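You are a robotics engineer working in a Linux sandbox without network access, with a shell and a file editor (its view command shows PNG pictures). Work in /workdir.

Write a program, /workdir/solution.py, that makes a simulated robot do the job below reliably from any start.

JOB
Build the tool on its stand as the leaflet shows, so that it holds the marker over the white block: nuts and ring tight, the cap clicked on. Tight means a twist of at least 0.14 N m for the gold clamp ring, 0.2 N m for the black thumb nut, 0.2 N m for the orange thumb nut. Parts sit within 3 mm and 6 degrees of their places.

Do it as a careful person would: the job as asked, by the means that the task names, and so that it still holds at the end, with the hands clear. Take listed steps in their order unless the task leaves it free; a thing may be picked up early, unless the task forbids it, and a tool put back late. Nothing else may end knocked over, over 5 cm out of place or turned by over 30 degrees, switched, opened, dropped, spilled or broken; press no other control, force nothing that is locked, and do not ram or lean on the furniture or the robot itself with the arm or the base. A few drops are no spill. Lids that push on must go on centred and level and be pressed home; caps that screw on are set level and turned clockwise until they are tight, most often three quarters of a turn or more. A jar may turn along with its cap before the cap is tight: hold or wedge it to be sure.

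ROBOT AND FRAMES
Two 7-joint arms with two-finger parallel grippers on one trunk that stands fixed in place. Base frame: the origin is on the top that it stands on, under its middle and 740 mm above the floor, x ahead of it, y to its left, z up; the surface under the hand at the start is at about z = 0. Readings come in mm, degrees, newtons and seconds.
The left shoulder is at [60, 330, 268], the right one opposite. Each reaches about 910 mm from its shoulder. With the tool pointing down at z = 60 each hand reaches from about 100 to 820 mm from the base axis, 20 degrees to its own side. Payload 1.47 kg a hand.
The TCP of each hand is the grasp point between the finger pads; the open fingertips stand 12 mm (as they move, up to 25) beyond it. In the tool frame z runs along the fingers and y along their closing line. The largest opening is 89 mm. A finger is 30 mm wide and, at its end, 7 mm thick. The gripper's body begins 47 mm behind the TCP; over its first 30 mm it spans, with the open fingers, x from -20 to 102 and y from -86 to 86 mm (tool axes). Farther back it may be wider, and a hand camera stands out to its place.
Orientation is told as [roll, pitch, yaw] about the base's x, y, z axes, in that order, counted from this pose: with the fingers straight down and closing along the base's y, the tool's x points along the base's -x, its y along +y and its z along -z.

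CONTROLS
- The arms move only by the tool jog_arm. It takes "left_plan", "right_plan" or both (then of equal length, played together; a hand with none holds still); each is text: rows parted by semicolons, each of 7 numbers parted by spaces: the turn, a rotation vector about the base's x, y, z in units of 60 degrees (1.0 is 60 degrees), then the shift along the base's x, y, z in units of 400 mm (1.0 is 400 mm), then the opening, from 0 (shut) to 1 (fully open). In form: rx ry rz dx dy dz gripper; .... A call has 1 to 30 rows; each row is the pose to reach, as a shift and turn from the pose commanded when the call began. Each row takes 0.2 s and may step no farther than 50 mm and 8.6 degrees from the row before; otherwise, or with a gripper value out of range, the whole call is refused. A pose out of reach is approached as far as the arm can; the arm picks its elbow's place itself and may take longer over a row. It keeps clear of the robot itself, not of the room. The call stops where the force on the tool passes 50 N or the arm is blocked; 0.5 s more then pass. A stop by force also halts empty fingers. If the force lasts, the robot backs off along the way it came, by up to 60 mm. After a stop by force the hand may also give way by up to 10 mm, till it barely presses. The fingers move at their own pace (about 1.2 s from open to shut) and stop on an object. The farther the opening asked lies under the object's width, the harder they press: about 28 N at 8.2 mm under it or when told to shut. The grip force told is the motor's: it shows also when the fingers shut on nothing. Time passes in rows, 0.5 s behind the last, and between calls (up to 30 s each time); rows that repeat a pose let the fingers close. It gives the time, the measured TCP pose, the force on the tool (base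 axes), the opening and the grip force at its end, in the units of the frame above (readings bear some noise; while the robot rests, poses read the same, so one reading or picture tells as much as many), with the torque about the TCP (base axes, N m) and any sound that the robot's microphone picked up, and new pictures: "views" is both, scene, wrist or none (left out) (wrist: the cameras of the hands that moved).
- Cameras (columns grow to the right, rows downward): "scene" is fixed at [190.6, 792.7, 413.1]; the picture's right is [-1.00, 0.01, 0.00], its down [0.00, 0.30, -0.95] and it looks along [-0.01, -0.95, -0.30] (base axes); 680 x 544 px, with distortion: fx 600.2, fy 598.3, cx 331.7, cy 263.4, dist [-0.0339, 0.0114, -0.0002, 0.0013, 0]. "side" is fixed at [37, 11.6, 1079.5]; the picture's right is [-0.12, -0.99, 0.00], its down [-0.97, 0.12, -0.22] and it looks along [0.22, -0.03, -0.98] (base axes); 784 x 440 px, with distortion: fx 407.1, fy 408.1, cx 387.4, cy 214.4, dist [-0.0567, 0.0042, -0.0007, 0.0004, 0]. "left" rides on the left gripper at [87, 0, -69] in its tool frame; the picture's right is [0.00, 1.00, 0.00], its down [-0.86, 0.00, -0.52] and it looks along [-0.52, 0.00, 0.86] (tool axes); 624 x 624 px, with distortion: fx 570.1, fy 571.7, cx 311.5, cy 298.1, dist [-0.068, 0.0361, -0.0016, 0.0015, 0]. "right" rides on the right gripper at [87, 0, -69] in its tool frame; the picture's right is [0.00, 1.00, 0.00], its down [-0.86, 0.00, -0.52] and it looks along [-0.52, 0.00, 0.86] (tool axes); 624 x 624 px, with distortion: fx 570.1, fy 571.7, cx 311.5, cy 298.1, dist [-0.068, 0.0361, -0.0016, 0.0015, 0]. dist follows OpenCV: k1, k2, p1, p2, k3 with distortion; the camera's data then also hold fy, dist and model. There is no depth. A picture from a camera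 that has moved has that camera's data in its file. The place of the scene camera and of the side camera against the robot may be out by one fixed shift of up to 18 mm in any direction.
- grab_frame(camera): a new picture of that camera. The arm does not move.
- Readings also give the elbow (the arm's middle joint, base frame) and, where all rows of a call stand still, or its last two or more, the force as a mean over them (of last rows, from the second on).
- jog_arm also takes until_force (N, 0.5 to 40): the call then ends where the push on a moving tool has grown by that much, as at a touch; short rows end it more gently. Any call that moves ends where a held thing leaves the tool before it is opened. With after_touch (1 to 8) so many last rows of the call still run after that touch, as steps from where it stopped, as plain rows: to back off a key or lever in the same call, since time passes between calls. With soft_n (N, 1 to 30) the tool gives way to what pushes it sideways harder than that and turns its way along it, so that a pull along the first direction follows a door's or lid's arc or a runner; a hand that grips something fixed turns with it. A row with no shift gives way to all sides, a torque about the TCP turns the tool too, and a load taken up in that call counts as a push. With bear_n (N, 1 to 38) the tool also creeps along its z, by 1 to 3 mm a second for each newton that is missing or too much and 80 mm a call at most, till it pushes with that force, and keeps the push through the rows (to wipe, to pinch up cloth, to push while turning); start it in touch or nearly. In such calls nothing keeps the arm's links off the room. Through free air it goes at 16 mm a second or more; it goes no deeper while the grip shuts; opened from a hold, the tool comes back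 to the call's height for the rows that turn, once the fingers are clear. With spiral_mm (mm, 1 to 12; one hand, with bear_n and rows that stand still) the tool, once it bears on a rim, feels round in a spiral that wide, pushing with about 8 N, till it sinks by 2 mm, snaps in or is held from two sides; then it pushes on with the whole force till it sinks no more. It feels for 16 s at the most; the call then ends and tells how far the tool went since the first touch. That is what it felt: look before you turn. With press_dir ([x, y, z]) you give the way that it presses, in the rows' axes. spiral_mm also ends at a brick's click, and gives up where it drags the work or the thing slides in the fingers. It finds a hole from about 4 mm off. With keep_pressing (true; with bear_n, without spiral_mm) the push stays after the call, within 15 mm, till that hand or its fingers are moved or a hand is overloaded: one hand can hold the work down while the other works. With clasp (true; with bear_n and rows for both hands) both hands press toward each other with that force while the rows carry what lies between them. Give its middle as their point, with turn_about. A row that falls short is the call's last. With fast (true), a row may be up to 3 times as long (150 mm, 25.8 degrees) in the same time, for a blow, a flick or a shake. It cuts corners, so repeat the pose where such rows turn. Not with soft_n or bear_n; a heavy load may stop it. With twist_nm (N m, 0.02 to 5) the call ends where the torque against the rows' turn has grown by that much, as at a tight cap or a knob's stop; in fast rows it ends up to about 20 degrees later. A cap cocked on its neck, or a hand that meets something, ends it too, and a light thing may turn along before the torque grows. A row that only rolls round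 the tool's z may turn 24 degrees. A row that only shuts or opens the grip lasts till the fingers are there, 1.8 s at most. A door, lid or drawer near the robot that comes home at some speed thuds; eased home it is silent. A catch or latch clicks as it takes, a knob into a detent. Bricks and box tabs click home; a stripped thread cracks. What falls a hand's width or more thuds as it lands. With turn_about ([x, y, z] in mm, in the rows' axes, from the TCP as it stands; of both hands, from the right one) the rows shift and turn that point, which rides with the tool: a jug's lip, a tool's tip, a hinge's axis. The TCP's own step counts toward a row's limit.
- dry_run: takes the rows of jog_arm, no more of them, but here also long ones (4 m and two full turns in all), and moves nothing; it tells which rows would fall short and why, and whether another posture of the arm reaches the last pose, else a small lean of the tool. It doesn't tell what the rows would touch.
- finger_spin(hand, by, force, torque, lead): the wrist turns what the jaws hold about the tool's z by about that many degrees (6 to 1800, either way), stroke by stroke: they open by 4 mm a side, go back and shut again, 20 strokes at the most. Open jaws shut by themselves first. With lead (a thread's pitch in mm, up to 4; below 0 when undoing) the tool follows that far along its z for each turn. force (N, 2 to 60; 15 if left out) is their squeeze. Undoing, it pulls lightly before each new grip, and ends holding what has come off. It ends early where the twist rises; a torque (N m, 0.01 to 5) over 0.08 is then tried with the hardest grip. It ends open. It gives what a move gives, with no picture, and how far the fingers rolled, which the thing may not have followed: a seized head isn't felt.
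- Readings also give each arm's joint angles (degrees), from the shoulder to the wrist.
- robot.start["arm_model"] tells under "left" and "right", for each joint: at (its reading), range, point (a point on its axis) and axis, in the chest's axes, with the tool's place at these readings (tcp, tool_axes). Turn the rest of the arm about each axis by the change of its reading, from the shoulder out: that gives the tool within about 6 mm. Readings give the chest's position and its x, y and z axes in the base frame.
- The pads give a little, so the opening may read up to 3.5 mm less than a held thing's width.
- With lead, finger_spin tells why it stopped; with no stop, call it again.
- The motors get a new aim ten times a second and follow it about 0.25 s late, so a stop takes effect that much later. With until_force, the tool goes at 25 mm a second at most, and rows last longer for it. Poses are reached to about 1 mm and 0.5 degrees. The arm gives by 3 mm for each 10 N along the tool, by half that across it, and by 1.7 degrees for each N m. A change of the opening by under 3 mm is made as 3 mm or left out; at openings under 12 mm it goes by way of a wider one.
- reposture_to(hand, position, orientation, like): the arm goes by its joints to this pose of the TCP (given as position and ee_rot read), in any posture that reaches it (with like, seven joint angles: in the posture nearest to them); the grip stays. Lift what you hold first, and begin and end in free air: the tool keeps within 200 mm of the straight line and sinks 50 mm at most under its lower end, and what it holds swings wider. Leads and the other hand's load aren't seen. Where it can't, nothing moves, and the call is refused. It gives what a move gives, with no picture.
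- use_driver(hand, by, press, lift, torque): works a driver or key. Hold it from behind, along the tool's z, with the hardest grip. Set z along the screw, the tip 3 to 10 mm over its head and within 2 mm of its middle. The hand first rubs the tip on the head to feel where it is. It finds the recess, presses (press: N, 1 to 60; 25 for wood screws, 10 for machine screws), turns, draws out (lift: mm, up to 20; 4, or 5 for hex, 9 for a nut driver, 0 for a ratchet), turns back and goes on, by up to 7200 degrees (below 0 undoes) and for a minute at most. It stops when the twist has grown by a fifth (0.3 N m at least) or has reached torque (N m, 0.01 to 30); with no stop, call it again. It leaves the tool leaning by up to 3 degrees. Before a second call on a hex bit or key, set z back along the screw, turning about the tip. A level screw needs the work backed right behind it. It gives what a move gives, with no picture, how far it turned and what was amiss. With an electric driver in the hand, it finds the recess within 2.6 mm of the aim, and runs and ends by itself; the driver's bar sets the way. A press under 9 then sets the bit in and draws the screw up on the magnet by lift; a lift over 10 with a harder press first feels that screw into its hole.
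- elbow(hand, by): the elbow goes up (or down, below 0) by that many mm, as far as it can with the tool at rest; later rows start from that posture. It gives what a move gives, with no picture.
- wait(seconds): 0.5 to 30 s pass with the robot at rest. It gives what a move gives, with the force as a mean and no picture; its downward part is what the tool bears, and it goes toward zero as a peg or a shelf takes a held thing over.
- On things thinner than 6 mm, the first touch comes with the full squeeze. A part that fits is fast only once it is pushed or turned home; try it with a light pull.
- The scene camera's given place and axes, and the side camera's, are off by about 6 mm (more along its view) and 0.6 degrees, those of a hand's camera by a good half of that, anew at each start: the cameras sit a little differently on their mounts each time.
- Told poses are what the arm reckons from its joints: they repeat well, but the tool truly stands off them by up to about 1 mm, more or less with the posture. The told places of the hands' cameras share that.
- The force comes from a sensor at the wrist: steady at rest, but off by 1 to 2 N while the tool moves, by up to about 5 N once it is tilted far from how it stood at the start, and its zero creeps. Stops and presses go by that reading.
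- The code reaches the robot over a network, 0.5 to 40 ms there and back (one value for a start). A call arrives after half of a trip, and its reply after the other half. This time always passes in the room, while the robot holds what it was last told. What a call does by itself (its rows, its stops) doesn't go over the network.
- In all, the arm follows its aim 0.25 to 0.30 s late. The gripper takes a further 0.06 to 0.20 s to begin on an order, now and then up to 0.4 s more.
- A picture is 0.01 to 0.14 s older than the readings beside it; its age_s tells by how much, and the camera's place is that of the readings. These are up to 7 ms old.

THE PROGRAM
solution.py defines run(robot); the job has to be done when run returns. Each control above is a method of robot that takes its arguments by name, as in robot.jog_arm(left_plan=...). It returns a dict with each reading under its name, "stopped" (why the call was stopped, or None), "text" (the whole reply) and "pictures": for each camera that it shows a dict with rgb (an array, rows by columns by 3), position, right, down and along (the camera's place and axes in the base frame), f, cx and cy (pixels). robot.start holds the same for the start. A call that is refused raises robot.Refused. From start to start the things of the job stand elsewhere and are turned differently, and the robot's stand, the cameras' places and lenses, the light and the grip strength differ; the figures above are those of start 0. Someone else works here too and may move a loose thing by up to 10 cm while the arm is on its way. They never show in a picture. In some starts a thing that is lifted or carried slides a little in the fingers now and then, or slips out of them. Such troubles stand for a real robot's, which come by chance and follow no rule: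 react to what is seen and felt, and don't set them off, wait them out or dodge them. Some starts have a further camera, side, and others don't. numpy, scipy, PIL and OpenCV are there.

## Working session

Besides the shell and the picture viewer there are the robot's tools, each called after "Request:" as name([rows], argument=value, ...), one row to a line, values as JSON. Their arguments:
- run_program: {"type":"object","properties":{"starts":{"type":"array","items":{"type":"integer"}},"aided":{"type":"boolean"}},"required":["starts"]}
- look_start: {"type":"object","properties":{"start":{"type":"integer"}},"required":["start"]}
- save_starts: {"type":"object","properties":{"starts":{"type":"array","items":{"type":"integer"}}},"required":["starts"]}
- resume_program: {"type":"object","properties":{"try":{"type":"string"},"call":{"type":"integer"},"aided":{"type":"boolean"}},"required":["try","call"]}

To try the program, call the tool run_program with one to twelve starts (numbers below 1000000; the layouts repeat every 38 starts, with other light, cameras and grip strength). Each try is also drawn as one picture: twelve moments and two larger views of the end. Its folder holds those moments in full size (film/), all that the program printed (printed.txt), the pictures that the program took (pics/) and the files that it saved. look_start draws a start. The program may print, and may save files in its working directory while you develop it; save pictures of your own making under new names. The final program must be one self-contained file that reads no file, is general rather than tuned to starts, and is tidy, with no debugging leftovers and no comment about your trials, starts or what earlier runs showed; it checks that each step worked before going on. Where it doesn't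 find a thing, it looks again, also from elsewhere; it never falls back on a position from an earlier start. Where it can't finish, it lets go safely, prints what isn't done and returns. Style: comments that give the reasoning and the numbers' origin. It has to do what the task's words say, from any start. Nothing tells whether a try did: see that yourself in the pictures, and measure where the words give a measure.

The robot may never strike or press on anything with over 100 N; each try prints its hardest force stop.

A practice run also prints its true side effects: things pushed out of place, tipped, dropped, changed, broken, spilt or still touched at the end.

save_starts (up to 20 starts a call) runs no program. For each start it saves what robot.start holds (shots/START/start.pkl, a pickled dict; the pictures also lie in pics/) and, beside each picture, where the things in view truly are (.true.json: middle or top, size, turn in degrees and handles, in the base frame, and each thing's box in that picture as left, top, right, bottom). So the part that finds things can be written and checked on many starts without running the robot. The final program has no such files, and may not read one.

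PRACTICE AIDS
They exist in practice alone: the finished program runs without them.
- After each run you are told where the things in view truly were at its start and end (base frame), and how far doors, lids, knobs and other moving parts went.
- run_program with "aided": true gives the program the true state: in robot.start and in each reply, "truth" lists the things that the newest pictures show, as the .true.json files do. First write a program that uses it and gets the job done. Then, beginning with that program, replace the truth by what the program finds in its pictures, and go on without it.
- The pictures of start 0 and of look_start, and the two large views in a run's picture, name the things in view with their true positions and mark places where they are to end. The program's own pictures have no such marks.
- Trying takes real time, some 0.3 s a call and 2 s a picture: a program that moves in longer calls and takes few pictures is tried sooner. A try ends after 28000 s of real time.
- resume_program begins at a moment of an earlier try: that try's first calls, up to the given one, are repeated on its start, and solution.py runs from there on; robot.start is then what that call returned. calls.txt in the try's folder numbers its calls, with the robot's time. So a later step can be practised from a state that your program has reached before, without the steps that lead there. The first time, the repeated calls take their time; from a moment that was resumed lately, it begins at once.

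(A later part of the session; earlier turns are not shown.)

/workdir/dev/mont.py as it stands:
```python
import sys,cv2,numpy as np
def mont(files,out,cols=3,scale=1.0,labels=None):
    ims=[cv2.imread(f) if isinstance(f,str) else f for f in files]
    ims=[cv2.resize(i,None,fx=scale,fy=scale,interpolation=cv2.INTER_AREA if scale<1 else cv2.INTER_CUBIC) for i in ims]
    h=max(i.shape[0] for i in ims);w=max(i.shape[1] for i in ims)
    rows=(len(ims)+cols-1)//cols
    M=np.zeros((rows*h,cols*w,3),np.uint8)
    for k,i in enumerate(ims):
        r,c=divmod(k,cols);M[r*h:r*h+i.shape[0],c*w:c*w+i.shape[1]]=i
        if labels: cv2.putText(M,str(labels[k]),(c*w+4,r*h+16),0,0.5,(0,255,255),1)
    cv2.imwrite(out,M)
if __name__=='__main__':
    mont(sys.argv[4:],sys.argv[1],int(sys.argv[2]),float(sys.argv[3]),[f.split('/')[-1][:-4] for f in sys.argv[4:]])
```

```bash
cd /workdir; ls; ls src dev runs; cat src/a_head.py; cat src/b_shapes.py
```

```text
dev
pics
runs
shots
solution.py
src
start0
view
dev:
ba.py
base.py
dims.npy
dims.py
dims_v1.npy
e1.py
e2.py
e3.py
grip.py
leaf.py
lib.py
mont.py
room.py
show.py
t1.py
tri.py
vis0.py

runs:
003_start0
004_start0
005_start0

src:
a_head.py
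b_shapes.py
c_vision.py
"""Build the marker tool on its test stand, in the leaflet's order.

The hand cameras find every part by fitting a wire model of it to the edges in
their pictures. Each part is picked from above, measured again in the fingers,
set on its place with a watch on the force, and then checked in a picture.

Units are mm, degrees and newtons. A pose is a 4 x 4 matrix. The sizes of the
parts, the gripper and the furniture were measured in close hand-camera
pictures taken from several sides.
"""
import functools
import itertools

import cv2
import numpy as np
from scipy import fft
from scipy.spatial import ConvexHull
from scipy.spatial.transform import Rotation


class Trouble(Exception):
    """A move or a check went wrong; the step may be tried again."""


# ---------------------------------------------------------------- geometry

def pose(x=0.0, y=0.0, z=0.0, yaw=0.0, pitch=0.0, roll=0.0):
    T = np.eye(4)
    T[:3, :3] = Rotation.from_euler("xyz", [roll, pitch, yaw], degrees=True).as_matrix()
    T[:3, 3] = x, y, z
    return T


def inverse(T):
    out = np.eye(4)
    out[:3, :3] = T[:3, :3].T
    out[:3, 3] = -T[:3, :3].T @ T[:3, 3]
    return out


def carry(T, points):
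    return np.asarray(points, float) @ T[:3, :3].T + T[:3, 3]


def shifted(T, x=0.0, y=0.0, z=0.0):
    """T moved along the base's axes."""
    out = T.copy()
    out[:3, 3] += x, y, z
    return out


def twisted(T, twist, centre):
    """T turned about a point by twist[3:] (a rotation vector in radians) and moved by twist[:3]."""
    step = np.eye(4)
    step[:3, :3] = Rotation.from_rotvec(twist[3:]).as_matrix()
    step[:3, 3] = centre - step[:3, :3] @ centre + twist[:3]
    return step @ T


def turned(T, yaw, centre):
    """T turned about the upright through a point."""
    return twisted(T, np.array([0, 0, 0, 0, 0, np.radians(yaw)]), np.asarray(centre, float))


def turn_between(A, B):
    """The rotation vector (degrees, base axes) that takes A's axes to B's."""
    return Rotation.from_matrix(B[:3, :3] @ A[:3, :3].T).as_rotvec(degrees=True)


def yaw_of(T):
    return np.degrees(np.arctan2(T[1, 0], T[0, 0]))


def tilt_of(T):
    return np.degrees(np.arccos(np.clip(T[2, 2], -1, 1)))


def wrap(angle, period=360.0):
    return (angle + period / 2) % period - period / 2


def norm(v):
    return np.linalg.norm(v, axis=-1)


def rectangle(x0, x1, y0, y1, z):
    return np.array([(x0, y0, z), (x1, y0, z), (x1, y1, z), (x0, y1, z)], float)


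def faces_of(corners):
    """The planes (outward normal, offset) of the convex hull of some points."""
    return np.unique(ConvexHull(corners).equations.round(4), axis=0)


def blocked(solids, points, eye, slack=0.3):
    """Which points are hidden from the eye by convex solids, each shrunk by the slack."""
    hidden = np.zeros(len(points), bool)
    for faces in solids:
        height = points @ faces[:, :3].T + faces[:, 3] + slack
        rate = (eye - points) @ faces[:, :3].T
        at = -height / np.where(rate == 0, 1e-9, rate)
        hidden |= np.where(rate >= 0, at, 1).min(1) > np.where(rate < 0, at, 0).max(1).clip(0)
    return hidden


DOWN = pose(pitch=180)      # the tool's axes with the fingers straight down


def tool_pose(point, yaw, pitch=0.0):
    """Fingers down at a point; yaw is the way the hand's camera faces."""
    return pose(*point, yaw=yaw, pitch=pitch) @ DOWN


# ---------------------------------------------------------------- wire models

class Shape:
    """A rigid thing in its own frame: points along its edges, and convex solids that hide them.

    Every point has a tangent and a weight. A point with a radius lies on a
    cylinder's axis and stands for the cylinder's outline, wherever the eye is.
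    """

    def __init__(self, gap=1.5):
        self.gap = gap
        self.rows = np.zeros((0, 8))
        self.corners = []

    def line(self, a, b, weight=1.0, radius=0.0):
        a, b = np.array(a, float), np.array(b, float)
        count = max(2, round(norm(b - a) / self.gap))
        rows = np.tile(np.r_[a, (b - a) / norm(b - a), radius, weight], (count, 1))
        rows[:, :3] += np.outer(np.arange(1, count + 1) / (count + 1), b - a)
        self.rows = np.r_[self.rows, rows]

    def loop(self, points, weight=1.0):
        for a, b in zip(points, np.roll(points, -1, 0)):
            self.line(a, b, weight)

    def circle(self, x, y, z, r, weight=1.0):
        a = np.linspace(0, 2 * np.pi, max(24, round(2 * np.pi * r / self.gap)), endpoint=False)
        zero = 0 * a
        self.rows = np.r_[self.rows, np.c_[x + r * np.cos(a), y + r * np.sin(a), z + zero,
                                           -np.sin(a), np.cos(a), zero, zero, weight + zero]]

    def box(self, x0, x1, y0, y1, z0, z1, foot=0.3):
        """The foot counts less, as the shadow on the table blurs it."""
        low, high = rectangle(x0, x1, y0, y1, z0), rectangle(x0, x1, y0, y1, z1)
        self.loop(low, foot)
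        self.loop(high)
        for a, b in zip(low, high):
            self.line(a, b)
        self.corners.append(np.r_[low, high])

    def cylinder(self, x, y, r, z0, z1, top=1.0, foot=0.3, side=1.0):
        for sign in (-1, 1):
            self.line((x, y, z0), (x, y, z1), side, sign * r)
        self.circle(x, y, z0, r, foot)
        self.circle(x, y, z1, r, top)
        self.corners.append(np.array([(x + r * np.cos(a), y + r * np.sin(a), z)
                                      for a in np.arange(16) * np.pi / 8 for z in (z0, z1)]))

    def pin(self, x, y, r, z0, z1):
        """A stud or rod: its end tapers over 2.5 mm to half its width."""
        self.cylinder(x, y, r, z0, z1 - 2.5, top=0, foot=0)
        self.circle(x, y, z1, r / 2, 0.3)

    def edges(self):
        return self.rows[self.rows[:, 7] > 0]

    def solids(self):
        return [faces_of(c) for c in self.corners]

    def bounds(self):
        """The box round each solid, as its lowest and highest corner."""
        return np.array([(c.min(0), c.max(0)) for c in self.corners])

    def middle(self):
        return (self.bounds.min((0, 1)) + self.bounds.max((0, 1))) / 2

    def outline(self, eye):
        """The edge points as they appear from an eye given in the shape's frame."""
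        point, tangent, radius = self.edges[:, :3], self.edges[:, 3:6], self.edges[:, 6]
        across = eye - point
        across -= tangent * (across * tangent).sum(1)[:, None]
        distance = np.maximum(norm(across), np.abs(radius) + 1)
        across /= distance[:, None]
        sine = np.abs(radius) / distance
        return (point + (radius * np.sqrt(1 - sine ** 2))[:, None] * np.cross(tangent, across)
                + (np.abs(radius) * sine)[:, None] * across)


STUDS = (-115.0, -60.0)     # along the stand, whose x runs from the studs to the peg
STUD_TOP = 107.0
PEG = 85.0
PLATE_TOP = 12.0


def stand_shape():
    s = Shape(2.5)
    s.box(-154.6, 154.6, -59.6, 59.6, 0, PLATE_TOP, foot=0)
    s.loop(rectangle(-45, 45, -53, -37, PLATE_TOP + 0.2), 1.5)       # the label
    for x, y in itertools.product((-144, 144), (-49, 49)):
        s.circle(x, y, PLATE_TOP + 0.5, 4.5, 0.3)                   # the screws
    for x in STUDS:
        s.cylinder(x, 0, 2.7, PLATE_TOP, 92, top=0, foot=0, side=0.5)
        s.pin(x, 0, 2.9, 92, STUD_TOP)
    s.box(PEG - 8, PEG + 8, -6, 6, PLATE_TOP, 18)
    return s


def rack_shape():
    s = Shape(2.5)
    s.box(-115, 115, -29.9, 29.9, 0, 20, foot=0)
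    s.cylinder(90, 0, 13.9, 20, 60)                                  # the marker's cup
    return s


def easel_shape():
    """The leaflet, 420 mm wide, leans back at 60 degrees on a foot 190 mm deep."""
    s = Shape(6)
    sheet = np.array([(0, -210, 3), (0, 210, 3), (150, 210, 265), (150, -210, 265)], float)
    s.loop(sheet)
    s.corners.append(np.r_[sheet, rectangle(0, 190, -210, 210, 0)])
    return s


def mount_shape():
    s = Shape()
    s.cylinder(0, 0, 27.8, 0, 9.9, top=0.5, foot=0.5)
    s.cylinder(0, 0, 24.5, 20, 24.3, foot=0)
    s.box(-11.05, 11.05, -8.05, 8.05, 24.3, 33.2, foot=0.5)          # the key for the block
    return s


def block_shape():
    """Its ends slope, and its top is a wave across the width; two stripes lie near the +x end."""
    s = Shape(2)
    profile = [(-27, 30.2), (-20, 32.2), (-13.5, 35.2), (-7, 38.2), (0, 40.2), (7, 40.2),
               (13.5, 38.9), (20, 37.5), (27, 37)]
    ends = [np.array([(sign * (45 - 0.255 * z), y, z) for y, z in [(-27, 0)] + profile + [(27, 0)]])
            for sign in (-1, 1)]
    for end in ends:
        for k in range(len(end) - 1):
            s.line(end[k], end[k + 1], 1.0 if k in (0, len(end) - 2) else 0.3)
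        s.line(end[0], end[-1], 0.6)
    for k in (0, 1, -2, -1):
        s.line(ends[0][k], ends[1][k], 0.6 if k in (0, -1) else 1.0)
    s.corners.append(np.concatenate([end[[0, 1, 6, -2, -1]] for end in ends]))
    return s


def post_shape():
    """A 25 mm profile with a slot in each face and a bore."""
    s = Shape(1.2)
    for quarter, y in itertools.product(range(4), (-1, 1)):
        T = pose(yaw=90 * quarter)
        for a, b, weight in (((12.45, 3 * y, 75), (12.45, 11.4 * y, 75), 1),
                             ((12.45, 3 * y, 0), (12.45, 11.4 * y, 0), 0.3),
                             ((7.15, 0, 75), (7.15, 2.6 * y, 75), 1),
                             ((7.15, 2.9 * y, 75), (10.2, 5.6 * y, 75), 1),
                             ((12.45, 3 * y, 0), (12.45, 3 * y, 75), 0.25),
                             ((12.45, 11.4 * y, 0), (12.45, 11.4 * y, 75), 0.25)):
            s.line(*carry(T, [a, b]), weight)
    s.circle(0, 0, 75, 3.15)
    s.corners.append(np.r_[rectangle(-12.45, 12.45, -11.4, 11.4, 0), rectangle(-11.4, 11.4, -12.45, 12.45, 0),
                           rectangle(-12.45, 12.45, -11.4, 11.4, 75), rectangle(-11.4, 11.4, -12.45, 12.45, 75)])
    return s


BAR_HOLES = (-84.6, -29.6)  # along the body, whose x runs from the bar to the foot
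ROD_HOLE = (78.4, 14.0)
COLUMN_STUD = 57.4


def body_shape():
    s = Shape(2)
    s.box(-101.4, -10.9, -16.85, 16.85, 0, 13.8)                     # bar
    s.box(64.3, 101.3, -23.9, 23.9, 0, 23.8)                         # foot
    s.box(50.6, 64.3, -11.4, 11.4, 0, 88.8)                          # column
    s.pin(COLUMN_STUD, 0, 2.95, 88.8, 108)
    for x in BAR_HOLES:
        s.circle(x, 0, 13.8, 3.3)
    for y in (-1, 1):
        s.circle(ROD_HOLE[0], y * ROD_HOLE[1], 23.8, 3.1)
        s.line((-10.9, 8.85 * y, 14.9), (50.6, 8.85 * y, 69.4))      # strut
        s.line((0, 8.85 * y, 1.9), (50.6, 8.85 * y, 46.7))
    s.corners.append(np.array([(x, y, z) for y in (-8.85, 8.85)
                               for x, z in ((-10.9, 0), (-10.9, 14.9), (50.6, 69.4), (50.6, 46.7), (-2, 0))]))
    return s


def nut_shape():
    s = Shape(1.2)
    s.cylinder(0, 0, 12.9, 3.5, 14.3, foot=0.15)
    s.circle(0, 0, 15, 3.2, 1.5)
    s.corners.append(np.r_[rectangle(-6, 6, -6, 6, 0), rectangle(-6, 6, -6, 6, 4)])
    return s


def ring_shape():
    s = Shape(1.2)
    s.cylinder(0, 0, 13.4, 0.5, 14, top=0, foot=0.15, side=0.5)
    s.circle(0, 0, 15.2, 13.0)
    s.circle(0, 0, 15.2, 6.2, 1.5)
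    return s


CARRIAGE_HOLES = -25.7
HOLDER = 23.3


def carriage_shape():
    s = Shape()
    s.box(-36.5, -13.9, -23.85, 23.85, 0, 29.7)                      # sliding block
    s.box(-13.9, 14, -8.8, 8.8, 0, 25.5)                             # arm
    s.cylinder(HOLDER, 0, 13, 0, 29.9)
    s.cylinder(HOLDER, 0, 9.45, 29.9, 36)                            # the thread for the ring
    s.circle(HOLDER, 0, 36, 7.05)
    for y in (-1, 1):
        s.circle(CARRIAGE_HOLES, y * ROD_HOLE[1], 29.7, 3.3)
    return s


def plate_shape():
    s = Shape()
    s.box(-22, 22, -24, 24, 0, 11.9)
    for x, y in ((-11, 0), (10, -14), (10, 14)):
        s.circle(x, y, 11.9, 3.35)
    return s


def rod_shape():
    s = Shape()
    s.pin(0, 0, 3, 2.5, 95)
    s.circle(0, 0, 0, 1.5, 0.3)
    return s


def spring_shape():
    s = Shape()
    s.cylinder(0, 0, 5.2, 0, 34, top=0.5, foot=0.5)
    return s


def marker_shape():
    """From the tip up: nib, cone, barrel with its collar, and the red end that takes the cap."""
    s = Shape()
    s.cylinder(0, 0, 5.5, 0, 37, top=0, foot=0, side=0)
    s.cylinder(0, 0, 6.85, 37, 40, top=0.5, foot=0.5)
    s.cylinder(0, 0, 6.1, 40, 97, foot=0)
    s.cylinder(0, 0, 5.1, 97, 121, top=0, foot=0)
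    s.circle(0, 0, 122, 4.8)
    return s


def cap_shape():
    s = Shape()
    s.cylinder(0, 0, 7.3, 0, 47.5, top=0, foot=1)
    s.circle(0, 0, 49, 6.4)
    return s


SHAPES = {"stand": stand_shape(), "rack": rack_shape(), "easel": easel_shape(), "mount": mount_shape(),
          "block": block_shape(), "post": post_shape(), "body": body_shape(), "black nut": nut_shape(),
          "orange nut": nut_shape(), "ring": ring_shape(), "carriage": carriage_shape(),
          "plate": plate_shape(), "rod": rod_shape(), "spring": spring_shape(), "marker": marker_shape(),
          "cap": cap_shape()}

FULL_OPENING = 88.8


def fingertip(opening):
    """How far the tips stand beyond the TCP: each finger swings on a 55 mm link."""
    return np.sqrt(55 ** 2 - (opening / 2 - 9) ** 2) - 30


def hand_boxes(opening):
    """Boxes (lowest and highest corner, tool frame) round the gripper; the first two are the pads."""
    half, tip = opening / 2, fingertip(opening)
    finger = [((-15.5, half, tip - 41), (15.5, half + 6.5, tip)),
              ((-10, half + 6.5, tip - 41), (10, half + 14, tip - 7)),
              ((-15, min(half + 2, 30), -47), (15, half + 22, tip - 39)),
              ((-9, half + 10, -75), (9, 54 + 0.39 * opening, tip - 56))]
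    boxes = []
    for low, high in finger:
        boxes += [(low, high), ((low[0], -high[1], low[2]), (high[0], -low[1], high[2]))]
    return np.array(boxes + [((-22, -53, -80), (31, 53, -47)),       # palm
                             ((-38, -53, -230), (38, 53, -80)),      # housing and flange
                             ((-57, -18, -121), (-30, 18, -81)),     # box on the far side
                             ((38, -8, -128), (80, 8, -85)),         # stalk
                             ((73, -16, -101), (112, 16, -64))], float)      # camera
```

```bash
cd /workdir; cat src/c_vision.py; cat dev/lib.py dev/t1.py dev/base.py
```

```text
# ---------------------------------------------------------------- pictures

# The hand camera's told place in the tool frame; its columns are right, down and along.
CAMERA = np.array([[0, -0.85514, -0.5184, 87], [1, 0, 0, 0], [0, -0.5184, 0.85514, -69], [0, 0, 0, 1.0]])


class View:
    """A hand camera's picture. hand.mount corrects the camera's told place."""

    def __init__(self, picture, hand, opening):
        self.hand, self.opening = hand, opening
        self.rgb = np.asarray(picture["rgb"])
        self.told = np.eye(4)
        self.told[:3, :3] = Rotation.from_matrix(
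            np.c_[picture["right"], picture["down"], picture["along"]]).as_matrix()
        self.told[:3, 3] = picture["position"]
        self.tool = self.told @ inverse(CAMERA)
        self.focal = np.array([picture["f"], picture.get("fy", picture["f"])])
        self.centre = np.array([picture["cx"], picture["cy"]])
        self.dist = np.array(picture.get("dist", np.zeros(5)))
        self.size = np.array(self.rgb.shape[1::-1])

    @property
    def camera(self):
        return self.told @ self.hand.mount

    @property
    def eye(self):
        return self.camera[:3, 3]

    def project(self, points):
        """Pixels and depths of base-frame points; what is behind or far aside lands off the picture."""
        local = carry(inverse(self.camera), points)
        depth = local[..., 2]
        x, y = (np.clip(local[..., k] / np.maximum(depth, 1), -0.9, 0.9) for k in (0, 1))
        k1, k2, p1, p2 = self.dist[:4]
        r2 = x * x + y * y
        radial = 1 + k1 * r2 + k2 * r2 * r2
        bent = np.stack([x * radial + 2 * p1 * x * y + p2 * (r2 + 2 * x * x),
                         y * radial + p1 * (r2 + 2 * y * y) + 2 * p2 * x * y], -1)
        return np.where(depth[..., None] > 10, bent * self.focal + self.centre, -500), depth

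    def inside(self, pixels, border=6):
        return ((pixels > border) & (pixels < self.size - 1 - border)).all(-1)

    def fingers(self):
        """The fingers as solids in the tool frame, a little oversize."""
        grow = np.array([[-1.0, -0.7, -1.0], [1.0, 0.7, 1.0]])
        return [faces_of(list(itertools.product(*(box + grow).T))) for box in hand_boxes(self.opening)[:6]]

    def behind_fingers(self, points):
        to_tool = inverse(self.tool)
        return blocked(self.fingers, carry(to_tool, points), carry(to_tool, self.eye), 0)

    def open_mask(self):
        """1 where the picture shows the room, 0 on the fingers and just beside them."""
        mask = np.ones(self.rgb.shape[:2], np.uint8)
        for box in hand_boxes(self.opening)[:6]:
            corners = carry(self.tool, list(itertools.product(*box.T)))
            cv2.fillConvexPoly(mask, cv2.convexHull(self.project(corners)[0].astype(np.int32)), 0)
        return cv2.erode(mask, np.ones((25, 25), np.uint8))

    def smooth(self):
        return cv2.GaussianBlur(self.rgb.astype(np.float32), (0, 0), 0.8)

    def slopes(self):
        """Colour steps per pixel across and down, in units of the picture's own grain."""
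        slopes = [cv2.Sobel(self.smooth, cv2.CV_32F, dx, 1 - dx) / 8 for dx in (1, 0)]
        grain = max(float(np.median(norm(slopes[0][::3, ::3]))), 0.7)
        return [s / grain for s in slopes]

    def table_colour(self):
        """The table is the large bluish area."""
        pixels = self.smooth[::6, ::6].reshape(-1, 3)
        blueness = (pixels[:, 2] - pixels[:, 0]) / (pixels.sum(1) + 60)
        return np.median(pixels[blueness >= np.percentile(blueness, 70)], 0)

    def colours(self, points):
        """The colours at those of the points that are in the picture."""
        pixels = self.project(points)[0]
        column, row = pixels[self.inside(pixels, 1)].round().astype(int).T
        return self.smooth[row, column]

    def edge_offsets(self, pixels, normals, reach):
        """For each pixel, how far along its normal the likeliest edge lies, and how clear it is (0 to 1)."""
        steps = np.arange(-reach - 0.5, reach + 0.75, 0.5)
        along = np.c_[-normals[:, 1], normals[:, 0]]
        rise = sideways = 0
        for aside in (-1.5, 0, 1.5):
            grid = (pixels[:, None] + steps[:, None] * normals[:, None] + aside * along[:, None]).astype(np.float32)
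            dx, dy = (cv2.remap(s, grid, None, cv2.INTER_CUBIC) / 3 for s in self.slopes)
            rise = rise + dx * normals[:, None, :1] + dy * normals[:, None, 1:]
            sideways = sideways + dx * along[:, None, :1] + dy * along[:, None, 1:]
        rise, sideways = norm(rise), norm(sideways)
        inner = rise[:, 1:-1]
        peaks = (inner >= rise[:, :-2]) & (inner > rise[:, 2:]) & (sideways[:, 1:-1] < 0.5 * inner + 0.7)
        merit = peaks * np.sqrt(inner) * np.exp(-0.75 * (steps[1:-1] / reach) ** 2)
        row, best = np.arange(len(pixels)), merit.argmax(1)
        before, peak, after = (rise[row, best + k] for k in range(3))
        found = merit[row, best] > 0
        offset = steps[best + 1] + 0.25 * (before - after) / np.minimum(before - 2 * peak + after, -1e-6)
        return np.where(found, offset, 0), found * np.clip((peak - 1.3) / 3, 0, 1)


class Sight:
    """The edges of a shape that a view can show, when the shape stands about at the pose T.

    others are (shape, pose) pairs that may stand in the way.
    """

    def __init__(self, view, shape, T, others=()):
        self.view = view
        points = shape.outline(carry(inverse(T), view.eye))
        world = carry(T, points)
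        pixels, depth = view.project(world)
        free = ~blocked(shape.solids, points, carry(inverse(T), view.eye))
        keep = free & view.inside(pixels)
        keep[keep] = ~view.behind_fingers(world[keep])
        for other, there in others:
            back = inverse(there)
            keep[keep] = ~blocked(other.solids, carry(back, world[keep]), carry(back, view.eye), -0.7)
        # An edge counts by its length in the picture, up to 2.5 pixels for each point.
        step = norm(view.project(world + 0.1 * shape.edges[:, 3:6] @ T[:3, :3].T)[0] - pixels) * 10
        keep &= step > 0.25 * view.focal[0] / np.maximum(depth, 1)
        self.points, self.tangents = points[keep], shape.edges[keep, 3:6]
        self.weight = (shape.edges[:, 7] * np.minimum(step * shape.gap / 2.5, 1))[keep]
        self.share = shape.edges[keep, 7].sum() / max(shape.edges[free, 7].sum(), 1e-9)

    def measure(self, T, reach):
        world = carry(T, self.points)
        pixels, depth = self.view.project(world)
        tangent = self.view.project(world + 0.1 * self.tangents @ T[:3, :3].T)[0] - pixels
        normals = np.c_[-tangent[:, 1], tangent[:, 0]] / np.maximum(norm(tangent), 1e-9)[:, None]
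        return (world, pixels, depth, normals) + self.view.edge_offsets(pixels, normals, reach)

    def equations(self, T, centre, reach):
        """Normal equations for the twist about the centre that lays the edges on the picture's."""
        if len(self.points) < 6:
            return np.zeros((6, 6)), np.zeros(6)
        world, pixels, depth, normals, offset, clear = self.measure(T, reach)
        view = self.view
        scaled = normals * view.focal
        push = np.c_[scaled, -(normals * (pixels - view.centre)).sum(1)] / depth[:, None] @ view.camera[:3, :3].T
        jacobian = np.c_[push, np.cross(world - centre, push)]
        weight = self.weight * clear / (1 + (offset / (0.4 * reach)) ** 2) ** 2
        return jacobian.T @ (jacobian * weight[:, None]), jacobian.T @ (weight * offset)

    def support(self, T, within=1.2):
        """The share of these edges that the picture bears out."""
        if len(self.points) < 6:
            return 0.0
        offset, clear = self.measure(T, 2)[4:]
        return float(np.average(np.minimum(2 * clear, 1) * (np.abs(offset) < within), weights=self.weight))


ON_TABLE = (20, 20, 0.01, 0.005, 0.005, 20)      # how far a standing thing's pose is free: mm, then degrees


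def fit(views, shape, T, free=ON_TABLE, reaches=(6, 4, 3, 2, 2), others=(), axes=None):
    """Lay the shape on the edges in the views. Returns its pose and the edges' support (0 to 1).

    free is the spread expected about T, in the base's axes or in the given ones.
    """
    centre = carry(T, shape.middle)
    frame = np.kron(np.eye(2), np.eye(3) if axes is None else axes[:3, :3])
    prior = frame @ np.diag(np.r_[free[:3], np.radians(free[3:])] ** -2.0) @ frame.T
    moved, sights = np.zeros(6), []
    for turn, reach in enumerate(reaches):
        if turn % 2 == 0:
            sights = [Sight(view, shape, T, others) for view in views]
        for _ in range(2):
            A, b = prior.copy(), -prior @ moved
            for sight in sights:
                more_A, more_b = sight.equations(T, centre + moved[:3], reach)
                A, b = A + more_A, b + more_b
            step = np.linalg.solve(A, b)
            T = twisted(T, step, centre + moved[:3])
            moved += step
    seen = [s.weight.sum() + 1e-9 for s in sights]
    return T, float(np.average([s.support(T) for s in sights], weights=seen))


def edge_field(image, blur):
    """Edge directions as complex numbers of twice their angle: length 1 on a clear edge, 0 on none."""
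    image = cv2.GaussianBlur(np.sqrt(image + 8), (0, 0), 0.7)
    dx, dy = cv2.Sobel(image, cv2.CV_32F, 1, 0), cv2.Sobel(image, cv2.CV_32F, 0, 1)
    real, imaginary = (dx * dx - dy * dy).sum(2), 2 * (dx * dy).sum(2)
    power = np.hypot(real, imaginary)
    # Only the crest of an edge counts, so that a strong edge is no wider than a faint one.
    scale = 1 / (cv2.dilate(power, np.ones((3, 3), np.uint8)) + max(12 * np.median(power[power > 0]), 1.5))
    return cv2.GaussianBlur(real * scale, (0, 0), blur) + 1j * cv2.GaussianBlur(imaginary * scale, (0, 0), blur)


# For the search, each kind's top face: its height, the grid's pitch, and the turns to try.
TOP_FACES = {"stand": (12, 3.0, np.arange(-111, -68, 1.5)), "rack": (20, 2.5, np.arange(-150, -29, 2.5)),
             "mount": (24.3, 1.5, [0]), "block": (35, 2.0, np.arange(0, 180, 6)),
             "post": (75, 1.0, np.arange(0, 90, 9)), "body": (13.8, 2.0, np.arange(0, 180, 4)),
             "black nut": (14.5, 1.0, [0]), "orange nut": (14.5, 1.0, [0]), "ring": (15, 1.0, [0]),
             "carriage": (29.7, 1.5, np.arange(0, 360, 7.5)), "plate": (11.9, 1.5, np.arange(0, 90, 6))}
# The turns that look alike to that search; the whole model then tells them apart.
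LOOK_ALIKE = {"mount": range(0, 180, 20), "block": (0, 180), "body": (0, 180), "plate": (0, 90, 180, 270)}


def top_face(kind):
    """The level edges of the top face, about their own middle; and that middle."""
    edges = SHAPES[kind].edges
    slack = 6 if kind == "block" else 1
    edges = edges[(np.abs(edges[:, 2] - TOP_FACES[kind][0]) < slack) & (np.abs(edges[:, 5]) < 0.5)]
    if kind == "mount":
        edges = edges[norm(edges[:, :2]) > 20]
    middle = (edges[:, :2].min(0) + edges[:, :2].max(0)) / 2
    return edges[:, :2] - middle, np.arctan2(edges[:, 4], edges[:, 3]), middle


def candidates(view, kind, around, radius, count):
    """The likeliest poses of a standing thing: its top face is slid over a plan of the picture."""
    height, pitch, yaws = TOP_FACES[kind]
    points, angles, middle = top_face(kind)
    size = fft.next_fast_len(int(2 * (radius + norm(points).max() + norm(middle)) / pitch))
    axis = (np.arange(size) - size // 2) * pitch
    x, y = np.meshgrid(around[0] + axis, around[1] + axis)
    pixels, depth = view.project(np.stack([x, y, np.full_like(x, height)], -1))
    pixels = pixels.astype(np.float32)
    valid = cv2.remap(view.open_mask, pixels, None, cv2.INTER_NEAREST) * (depth < 750)
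    if valid.sum() < 50:
        return []
    coarse = pitch * view.focal[0] / np.median(depth[valid > 0])
    source = cv2.GaussianBlur(view.smooth, (0, 0), 0.35 * coarse) if coarse > 1.3 else view.smooth
    plan = cv2.remap(source, pixels, None, cv2.INTER_LINEAR, borderMode=cv2.BORDER_REPLICATE)
    field = edge_field(plan * valid[..., None].astype(np.float32), 0.9)
    spectrum = fft.fft2((field * cv2.erode(valid, np.ones((9, 9), np.uint8))).astype(np.complex64))
    best, best_yaw = np.full((size, size), -1, np.float32), np.zeros((size, size))
    for yaw in yaws:
        column, row = (points @ pose(yaw=yaw)[:2, :2].T / pitch).round().astype(int).T
        stamp = np.zeros((size, size), np.complex64)
        np.add.at(stamp, (row, column), -np.exp(2j * (angles + np.radians(yaw))) / len(points))
        score = fft.ifft2(spectrum * fft.fft2(stamp).conj()).real
        best_yaw[score > best] = yaw
        best = np.maximum(best, score)
    apart = 2 * int(9 / pitch) + 1
    peak = (best == cv2.dilate(best, np.ones((apart, apart), np.uint8))) & (best > 0.13)
    rows, columns = np.nonzero(peak & (np.hypot(x - around[0], y - around[1]) < radius + norm(middle)))
    order = np.argsort(-best[rows, columns])[:count]
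    return [[pose(x[r, c], y[r, c], 0, best_yaw[r, c] + alike) @ pose(*-middle) for alike in LOOK_ALIKE.get(kind, (0,))]
            for r, c in zip(rows[order], columns[order])]


def patch(x0, x1, y0, y1, z):
    return np.array([(x, y, z) for x in np.linspace(x0, x1, 5) for y in np.linspace(y0, y1, 5)])


def hoop(r, z, count=16):
    a = np.arange(count) * 2 * np.pi / count
    return np.c_[r * np.cos(a), r * np.sin(a), np.full(count, z)]


# Spots on each kind that show its own colour from above.
SWATCHES = {"stand": patch(-30, 60, -25, 45, 12), "rack": patch(-105, 60, 15, 25, 20), "mount": hoop(19, 24.3),
            "block": patch(-25, 10, -15, 15, 38), "post": hoop(5.3, 75), "body": patch(-75, -40, -12, 12, 13.8),
            "black nut": hoop(8, 15), "orange nut": hoop(8, 15), "ring": hoop(9.6, 15),
            "carriage": patch(-33, -18, -7, 7, 29.7), "plate": patch(-3, 18, -8, 8, 11.9)}


def right_colour(view, kind, T):
    """Whether the thing's colour fits its kind. Shares of red, green and blue bear any light."""
    colours = view.colours(carry(T, SWATCHES[kind]))
    if len(colours) < 5:
        return False
    red, green, blue = colour = np.median(colours, 0) + 3
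    light = colour.sum() / view.table_colour.sum()
    warm = np.log(red / blue) - np.log(view.table_colour[0] / view.table_colour[2])
    if kind == "orange nut":
        return red > 1.55 * green and red > 2 * blue
    if kind == "ring":
        return green > 1.5 * blue and 0.95 * green < red < 1.55 * green
    if kind == "plate":
        return green > 1.35 * red and green > blue
    if kind == "rack":
        return red > 1.1 * green > 1.2 * blue
    grey = colour.max() < 1.45 * colour.min() and warm > 0.08
    return grey and (light < 0.75 if kind in ("black nut", "mount") else light > 0.45)


def striped_end(view, T):
    """How much redder the block is near its +x end than near the other."""
    def redness(sign):
        colours = view.colours(carry(T, [(sign * x, y, 39) for x in np.arange(16, 29) for y in (-8, 0, 8)]))
        return np.mean(colours[:, 0] / (colours[:, 1] + 5)) if len(colours) else 1.0
    return redness(1) - redness(-1)


def search(view, kind, around, radius, count=4, others=()):
    """The standing things of one kind in a view, best first, as (support, pose)."""
    shape, found = SHAPES[kind], []
    for turns in candidates(view, kind, around, radius, count):
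        if not any(right_colour(view, kind, T) for T in turns):
            continue
        if kind == "block":
            turns = [max(turns, key=lambda T: striped_end(view, T))]
        # The search is good to about 3 mm, which is more pixels in a near picture.
        reach = int(np.clip(3 * view.focal[0] / norm(turns[0][:3, 3] - view.eye), 4, 10))
        tries = [fit([view], shape, T, reaches=(reach, 3), others=others) for T in turns]
        T, support = fit([view], shape, max(tries, key=lambda t: t[1])[0], reaches=(3, 2, 2), others=others)
        if kind == "block" and striped_end(view, T) < 0.08:
            continue
        if right_colour(view, kind, T):
            found.append((support * min(1.0, 0.4 + Sight(view, shape, T).share), T))
    return sorted(found, key=lambda f: -f[0])

"""loads the src parts as one module namespace"""
import glob,sys,types,pickle,os,json
m=types.ModuleType('sol')
for f in sorted(glob.glob('/workdir/src/[a-y]_*.py')): exec(compile(open(f).read(),f,'exec'),m.__dict__)
globals().update({k:v for k,v in m.__dict__.items() if not k.startswith('__')})
class FakeHand:
    def __init__(s,e=np.zeros(6)):
        s.mount=np.eye(4); s.mount[:3,3]=e[:3]; s.mount[:3,:3]=Rotation.from_rotvec(e[3:],degrees=True).as_matrix()
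def overlay(view,items,zoom=None,size=620,gamma=.7,rot=True):
    im=(255*(view.rgb[:,:,::-1]/255.)**gamma).astype(np.uint8); P=[]
    for it in items:
        sh,T=it[:2]; sh=SHAPES[sh] if isinstance(sh,str) else sh
        s=Sight(view,sh,T); P.append(view.project(carry(T,s.points))[0])
    A=np.concatenate(P) if P else np.zeros((0,2))
    if zoom and len(A): lo=A.min(0)-zoom; hi=A.max(0)+zoom
    else: lo=np.zeros(2); hi=view.size
    z=size/max(hi-lo); im=cv2.warpAffine(im,np.array([[z,0,-z*lo[0]],[0,z,-z*lo[1]]]),(size,size),flags=cv2.INTER_CUBIC)
    for k,p in enumerate(P):
        for u in (p-lo)*z: cv2.circle(im,(int(u[0]*16),int(u[1]*16)),12,[(0,0,255),(0,255,0),(255,0,255),(0,255,255)][k%4],-1,cv2.LINE_AA,4)
    return cv2.rotate(im,cv2.ROTATE_180) if rot else im
NAMES={'block mount':'mount','white sample block':'block','profile post':'post','tool body':'body','marker carriage':'carriage','green spring plate':'plate','black thumb nut':'black nut','orange thumb nut':'orange nut','gold clamp ring':'ring','guide rod':'rod','coil spring':'spring','tracing marker':'marker','red pen cap':'cap'}
def truth(i):
    T={}
    for c in ['side','scene','left','right']:
        for t in json.load(open(f'/workdir/shots/{i%38}/pics/000_{c}.true.json'))['things']:
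            T[(t['name'],tuple(t['centre']))]=(NAMES[t['name']],np.array(t['centre']),t['yaw'])
    return list(T.values())
import sys; sys.path.insert(0,'/workdir/dev')
from lib import *
import time
from mont import mont
ims=[]
for i in range(int(sys.argv[1]),int(sys.argv[2])):
    s=pickle.load(open(f'shots/{i}/start.pkl','rb')); TR=truth(i)
    for c in('left','right'):
        v=View(s['pictures'][c],FakeHand(),88.8); around=v.eye[:2]+[230,0]; items=[]; t=time.time()
        for kind in TOP_FACES:
            res=search(v,kind,around,300)
            tr=[t for t in TR if t[0]==kind]; hit=set()
            for sup,T in res:
                d=[norm(t[1][:2]-T[:2,3]) for t in tr]
                if d and min(d)<10: k=int(np.argmin(d)); hit.add(k); print(i,c,kind,'ok %.2f d=%.1f dyaw=%.0f'%(sup,d[k],wrap(yaw_of(T)-tr[k][2]))) 
                elif sup>.3: print(i,c,kind,'   FALSE' if tr else '  ?',round(sup,2),T[:2,3].round(),round(yaw_of(T)))
                if sup>.45: items.append((kind,T))
            for k,tt in enumerate(tr):
                if k not in hit and Sight(v,SHAPES[kind],pose(*tt[1][:2],0,tt[2])).share>.8: print(i,c,kind,'      MISSED',tt)
        print('time',time.time()-t); ims.append(overlay(v,items))
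mont(ims,'view/a.png',3)
import numpy as np, cv2, pickle
from scipy.spatial.transform import Rotation as Rot
R0=np.diag([-1.,1.,-1.])
def rot_of(rpy): return Rot.from_euler('xyz',rpy,degrees=True).as_matrix()@R0
CAM_P=np.array([87.,0,-69]); CAM_R=np.array([[0,1,0],[-0.8551,0,-0.5184],[-0.5184,0,0.8551]]).T
class Bot:
    def __init__(s,robot):
        s.r=robot; s.last=robot.start
        s.cmd={h:s.meas(h) for h in('left','right')}
        s.grip={h:min(1.,robot.start[h+'_grip_width']/88.8) for h in('left','right')}
        s.n=0
    def meas(s,h): return np.array(s.last[h+'_position'],float),rot_of(s.last[h+'_ee_rot'])
    def rows(s,h,p,R,g,step=45,astep=8):
        p0,Ra=s.cmd[h]; d=np.array(p,float)-p0; rv=Rot.from_matrix(R@Ra.T).as_rotvec(degrees=True)
        n=int(max(1,np.ceil(np.linalg.norm(d)/step),np.ceil(np.linalg.norm(rv)/astep)))
        return [np.r_[rv*k/n/60,d*k/n/400,g] for k in range(1,n+1)]
    def move(s,h,p=None,R=None,g=None,step=45,astep=8,hold=0,**kw):
        p=s.cmd[h][0] if p is None else np.array(p,float); R=s.cmd[h][1] if R is None else R
        g=s.grip[h] if g is None else g
        rows=s.rows(h,p,R,g,step,astep); rows+=[rows[-1]]*hold
        assert len(rows)<=30
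        txt=';'.join(' '.join('%.5f'%v for v in r) for r in rows)
        kw.setdefault('views','none')
        s.last=s.r.jog_arm(**{h+'_plan':txt},**kw); s.grip[h]=g
        s.cmd[h]=(p,R) if not s.last['stopped'] else s.meas(h)
        if s.last['stopped']: print('STOP',s.last['stopped'])
        return s.last
    def shot(s,cam,name):
        r=s.r.grab_frame(camera=cam); p=r['pictures'][cam]
        pickle.dump(dict(hand=cam,pic=p,truth=r.get('truth'),read={k:v for k,v in r.items() if k not in('pictures','truth')}),open(name+'.pkl','wb'))
        return p
def look_pose(cam,target,yaw=None):
    cam=np.array(cam,float); a=np.array(target,float)-cam; a/=np.linalg.norm(a)
    if yaw is None: yaw=np.degrees(np.arctan2(a[1],a[0]))
    r=np.array([-np.sin(np.radians(yaw)),np.cos(np.radians(yaw)),0]); r-=a*(r@a); r/=np.linalg.norm(r)
    C=np.c_[r,np.cross(a,r),a]; R=Rot.from_matrix(C@CAM_R.T).as_matrix()
    return cam-R@CAM_P,R
```

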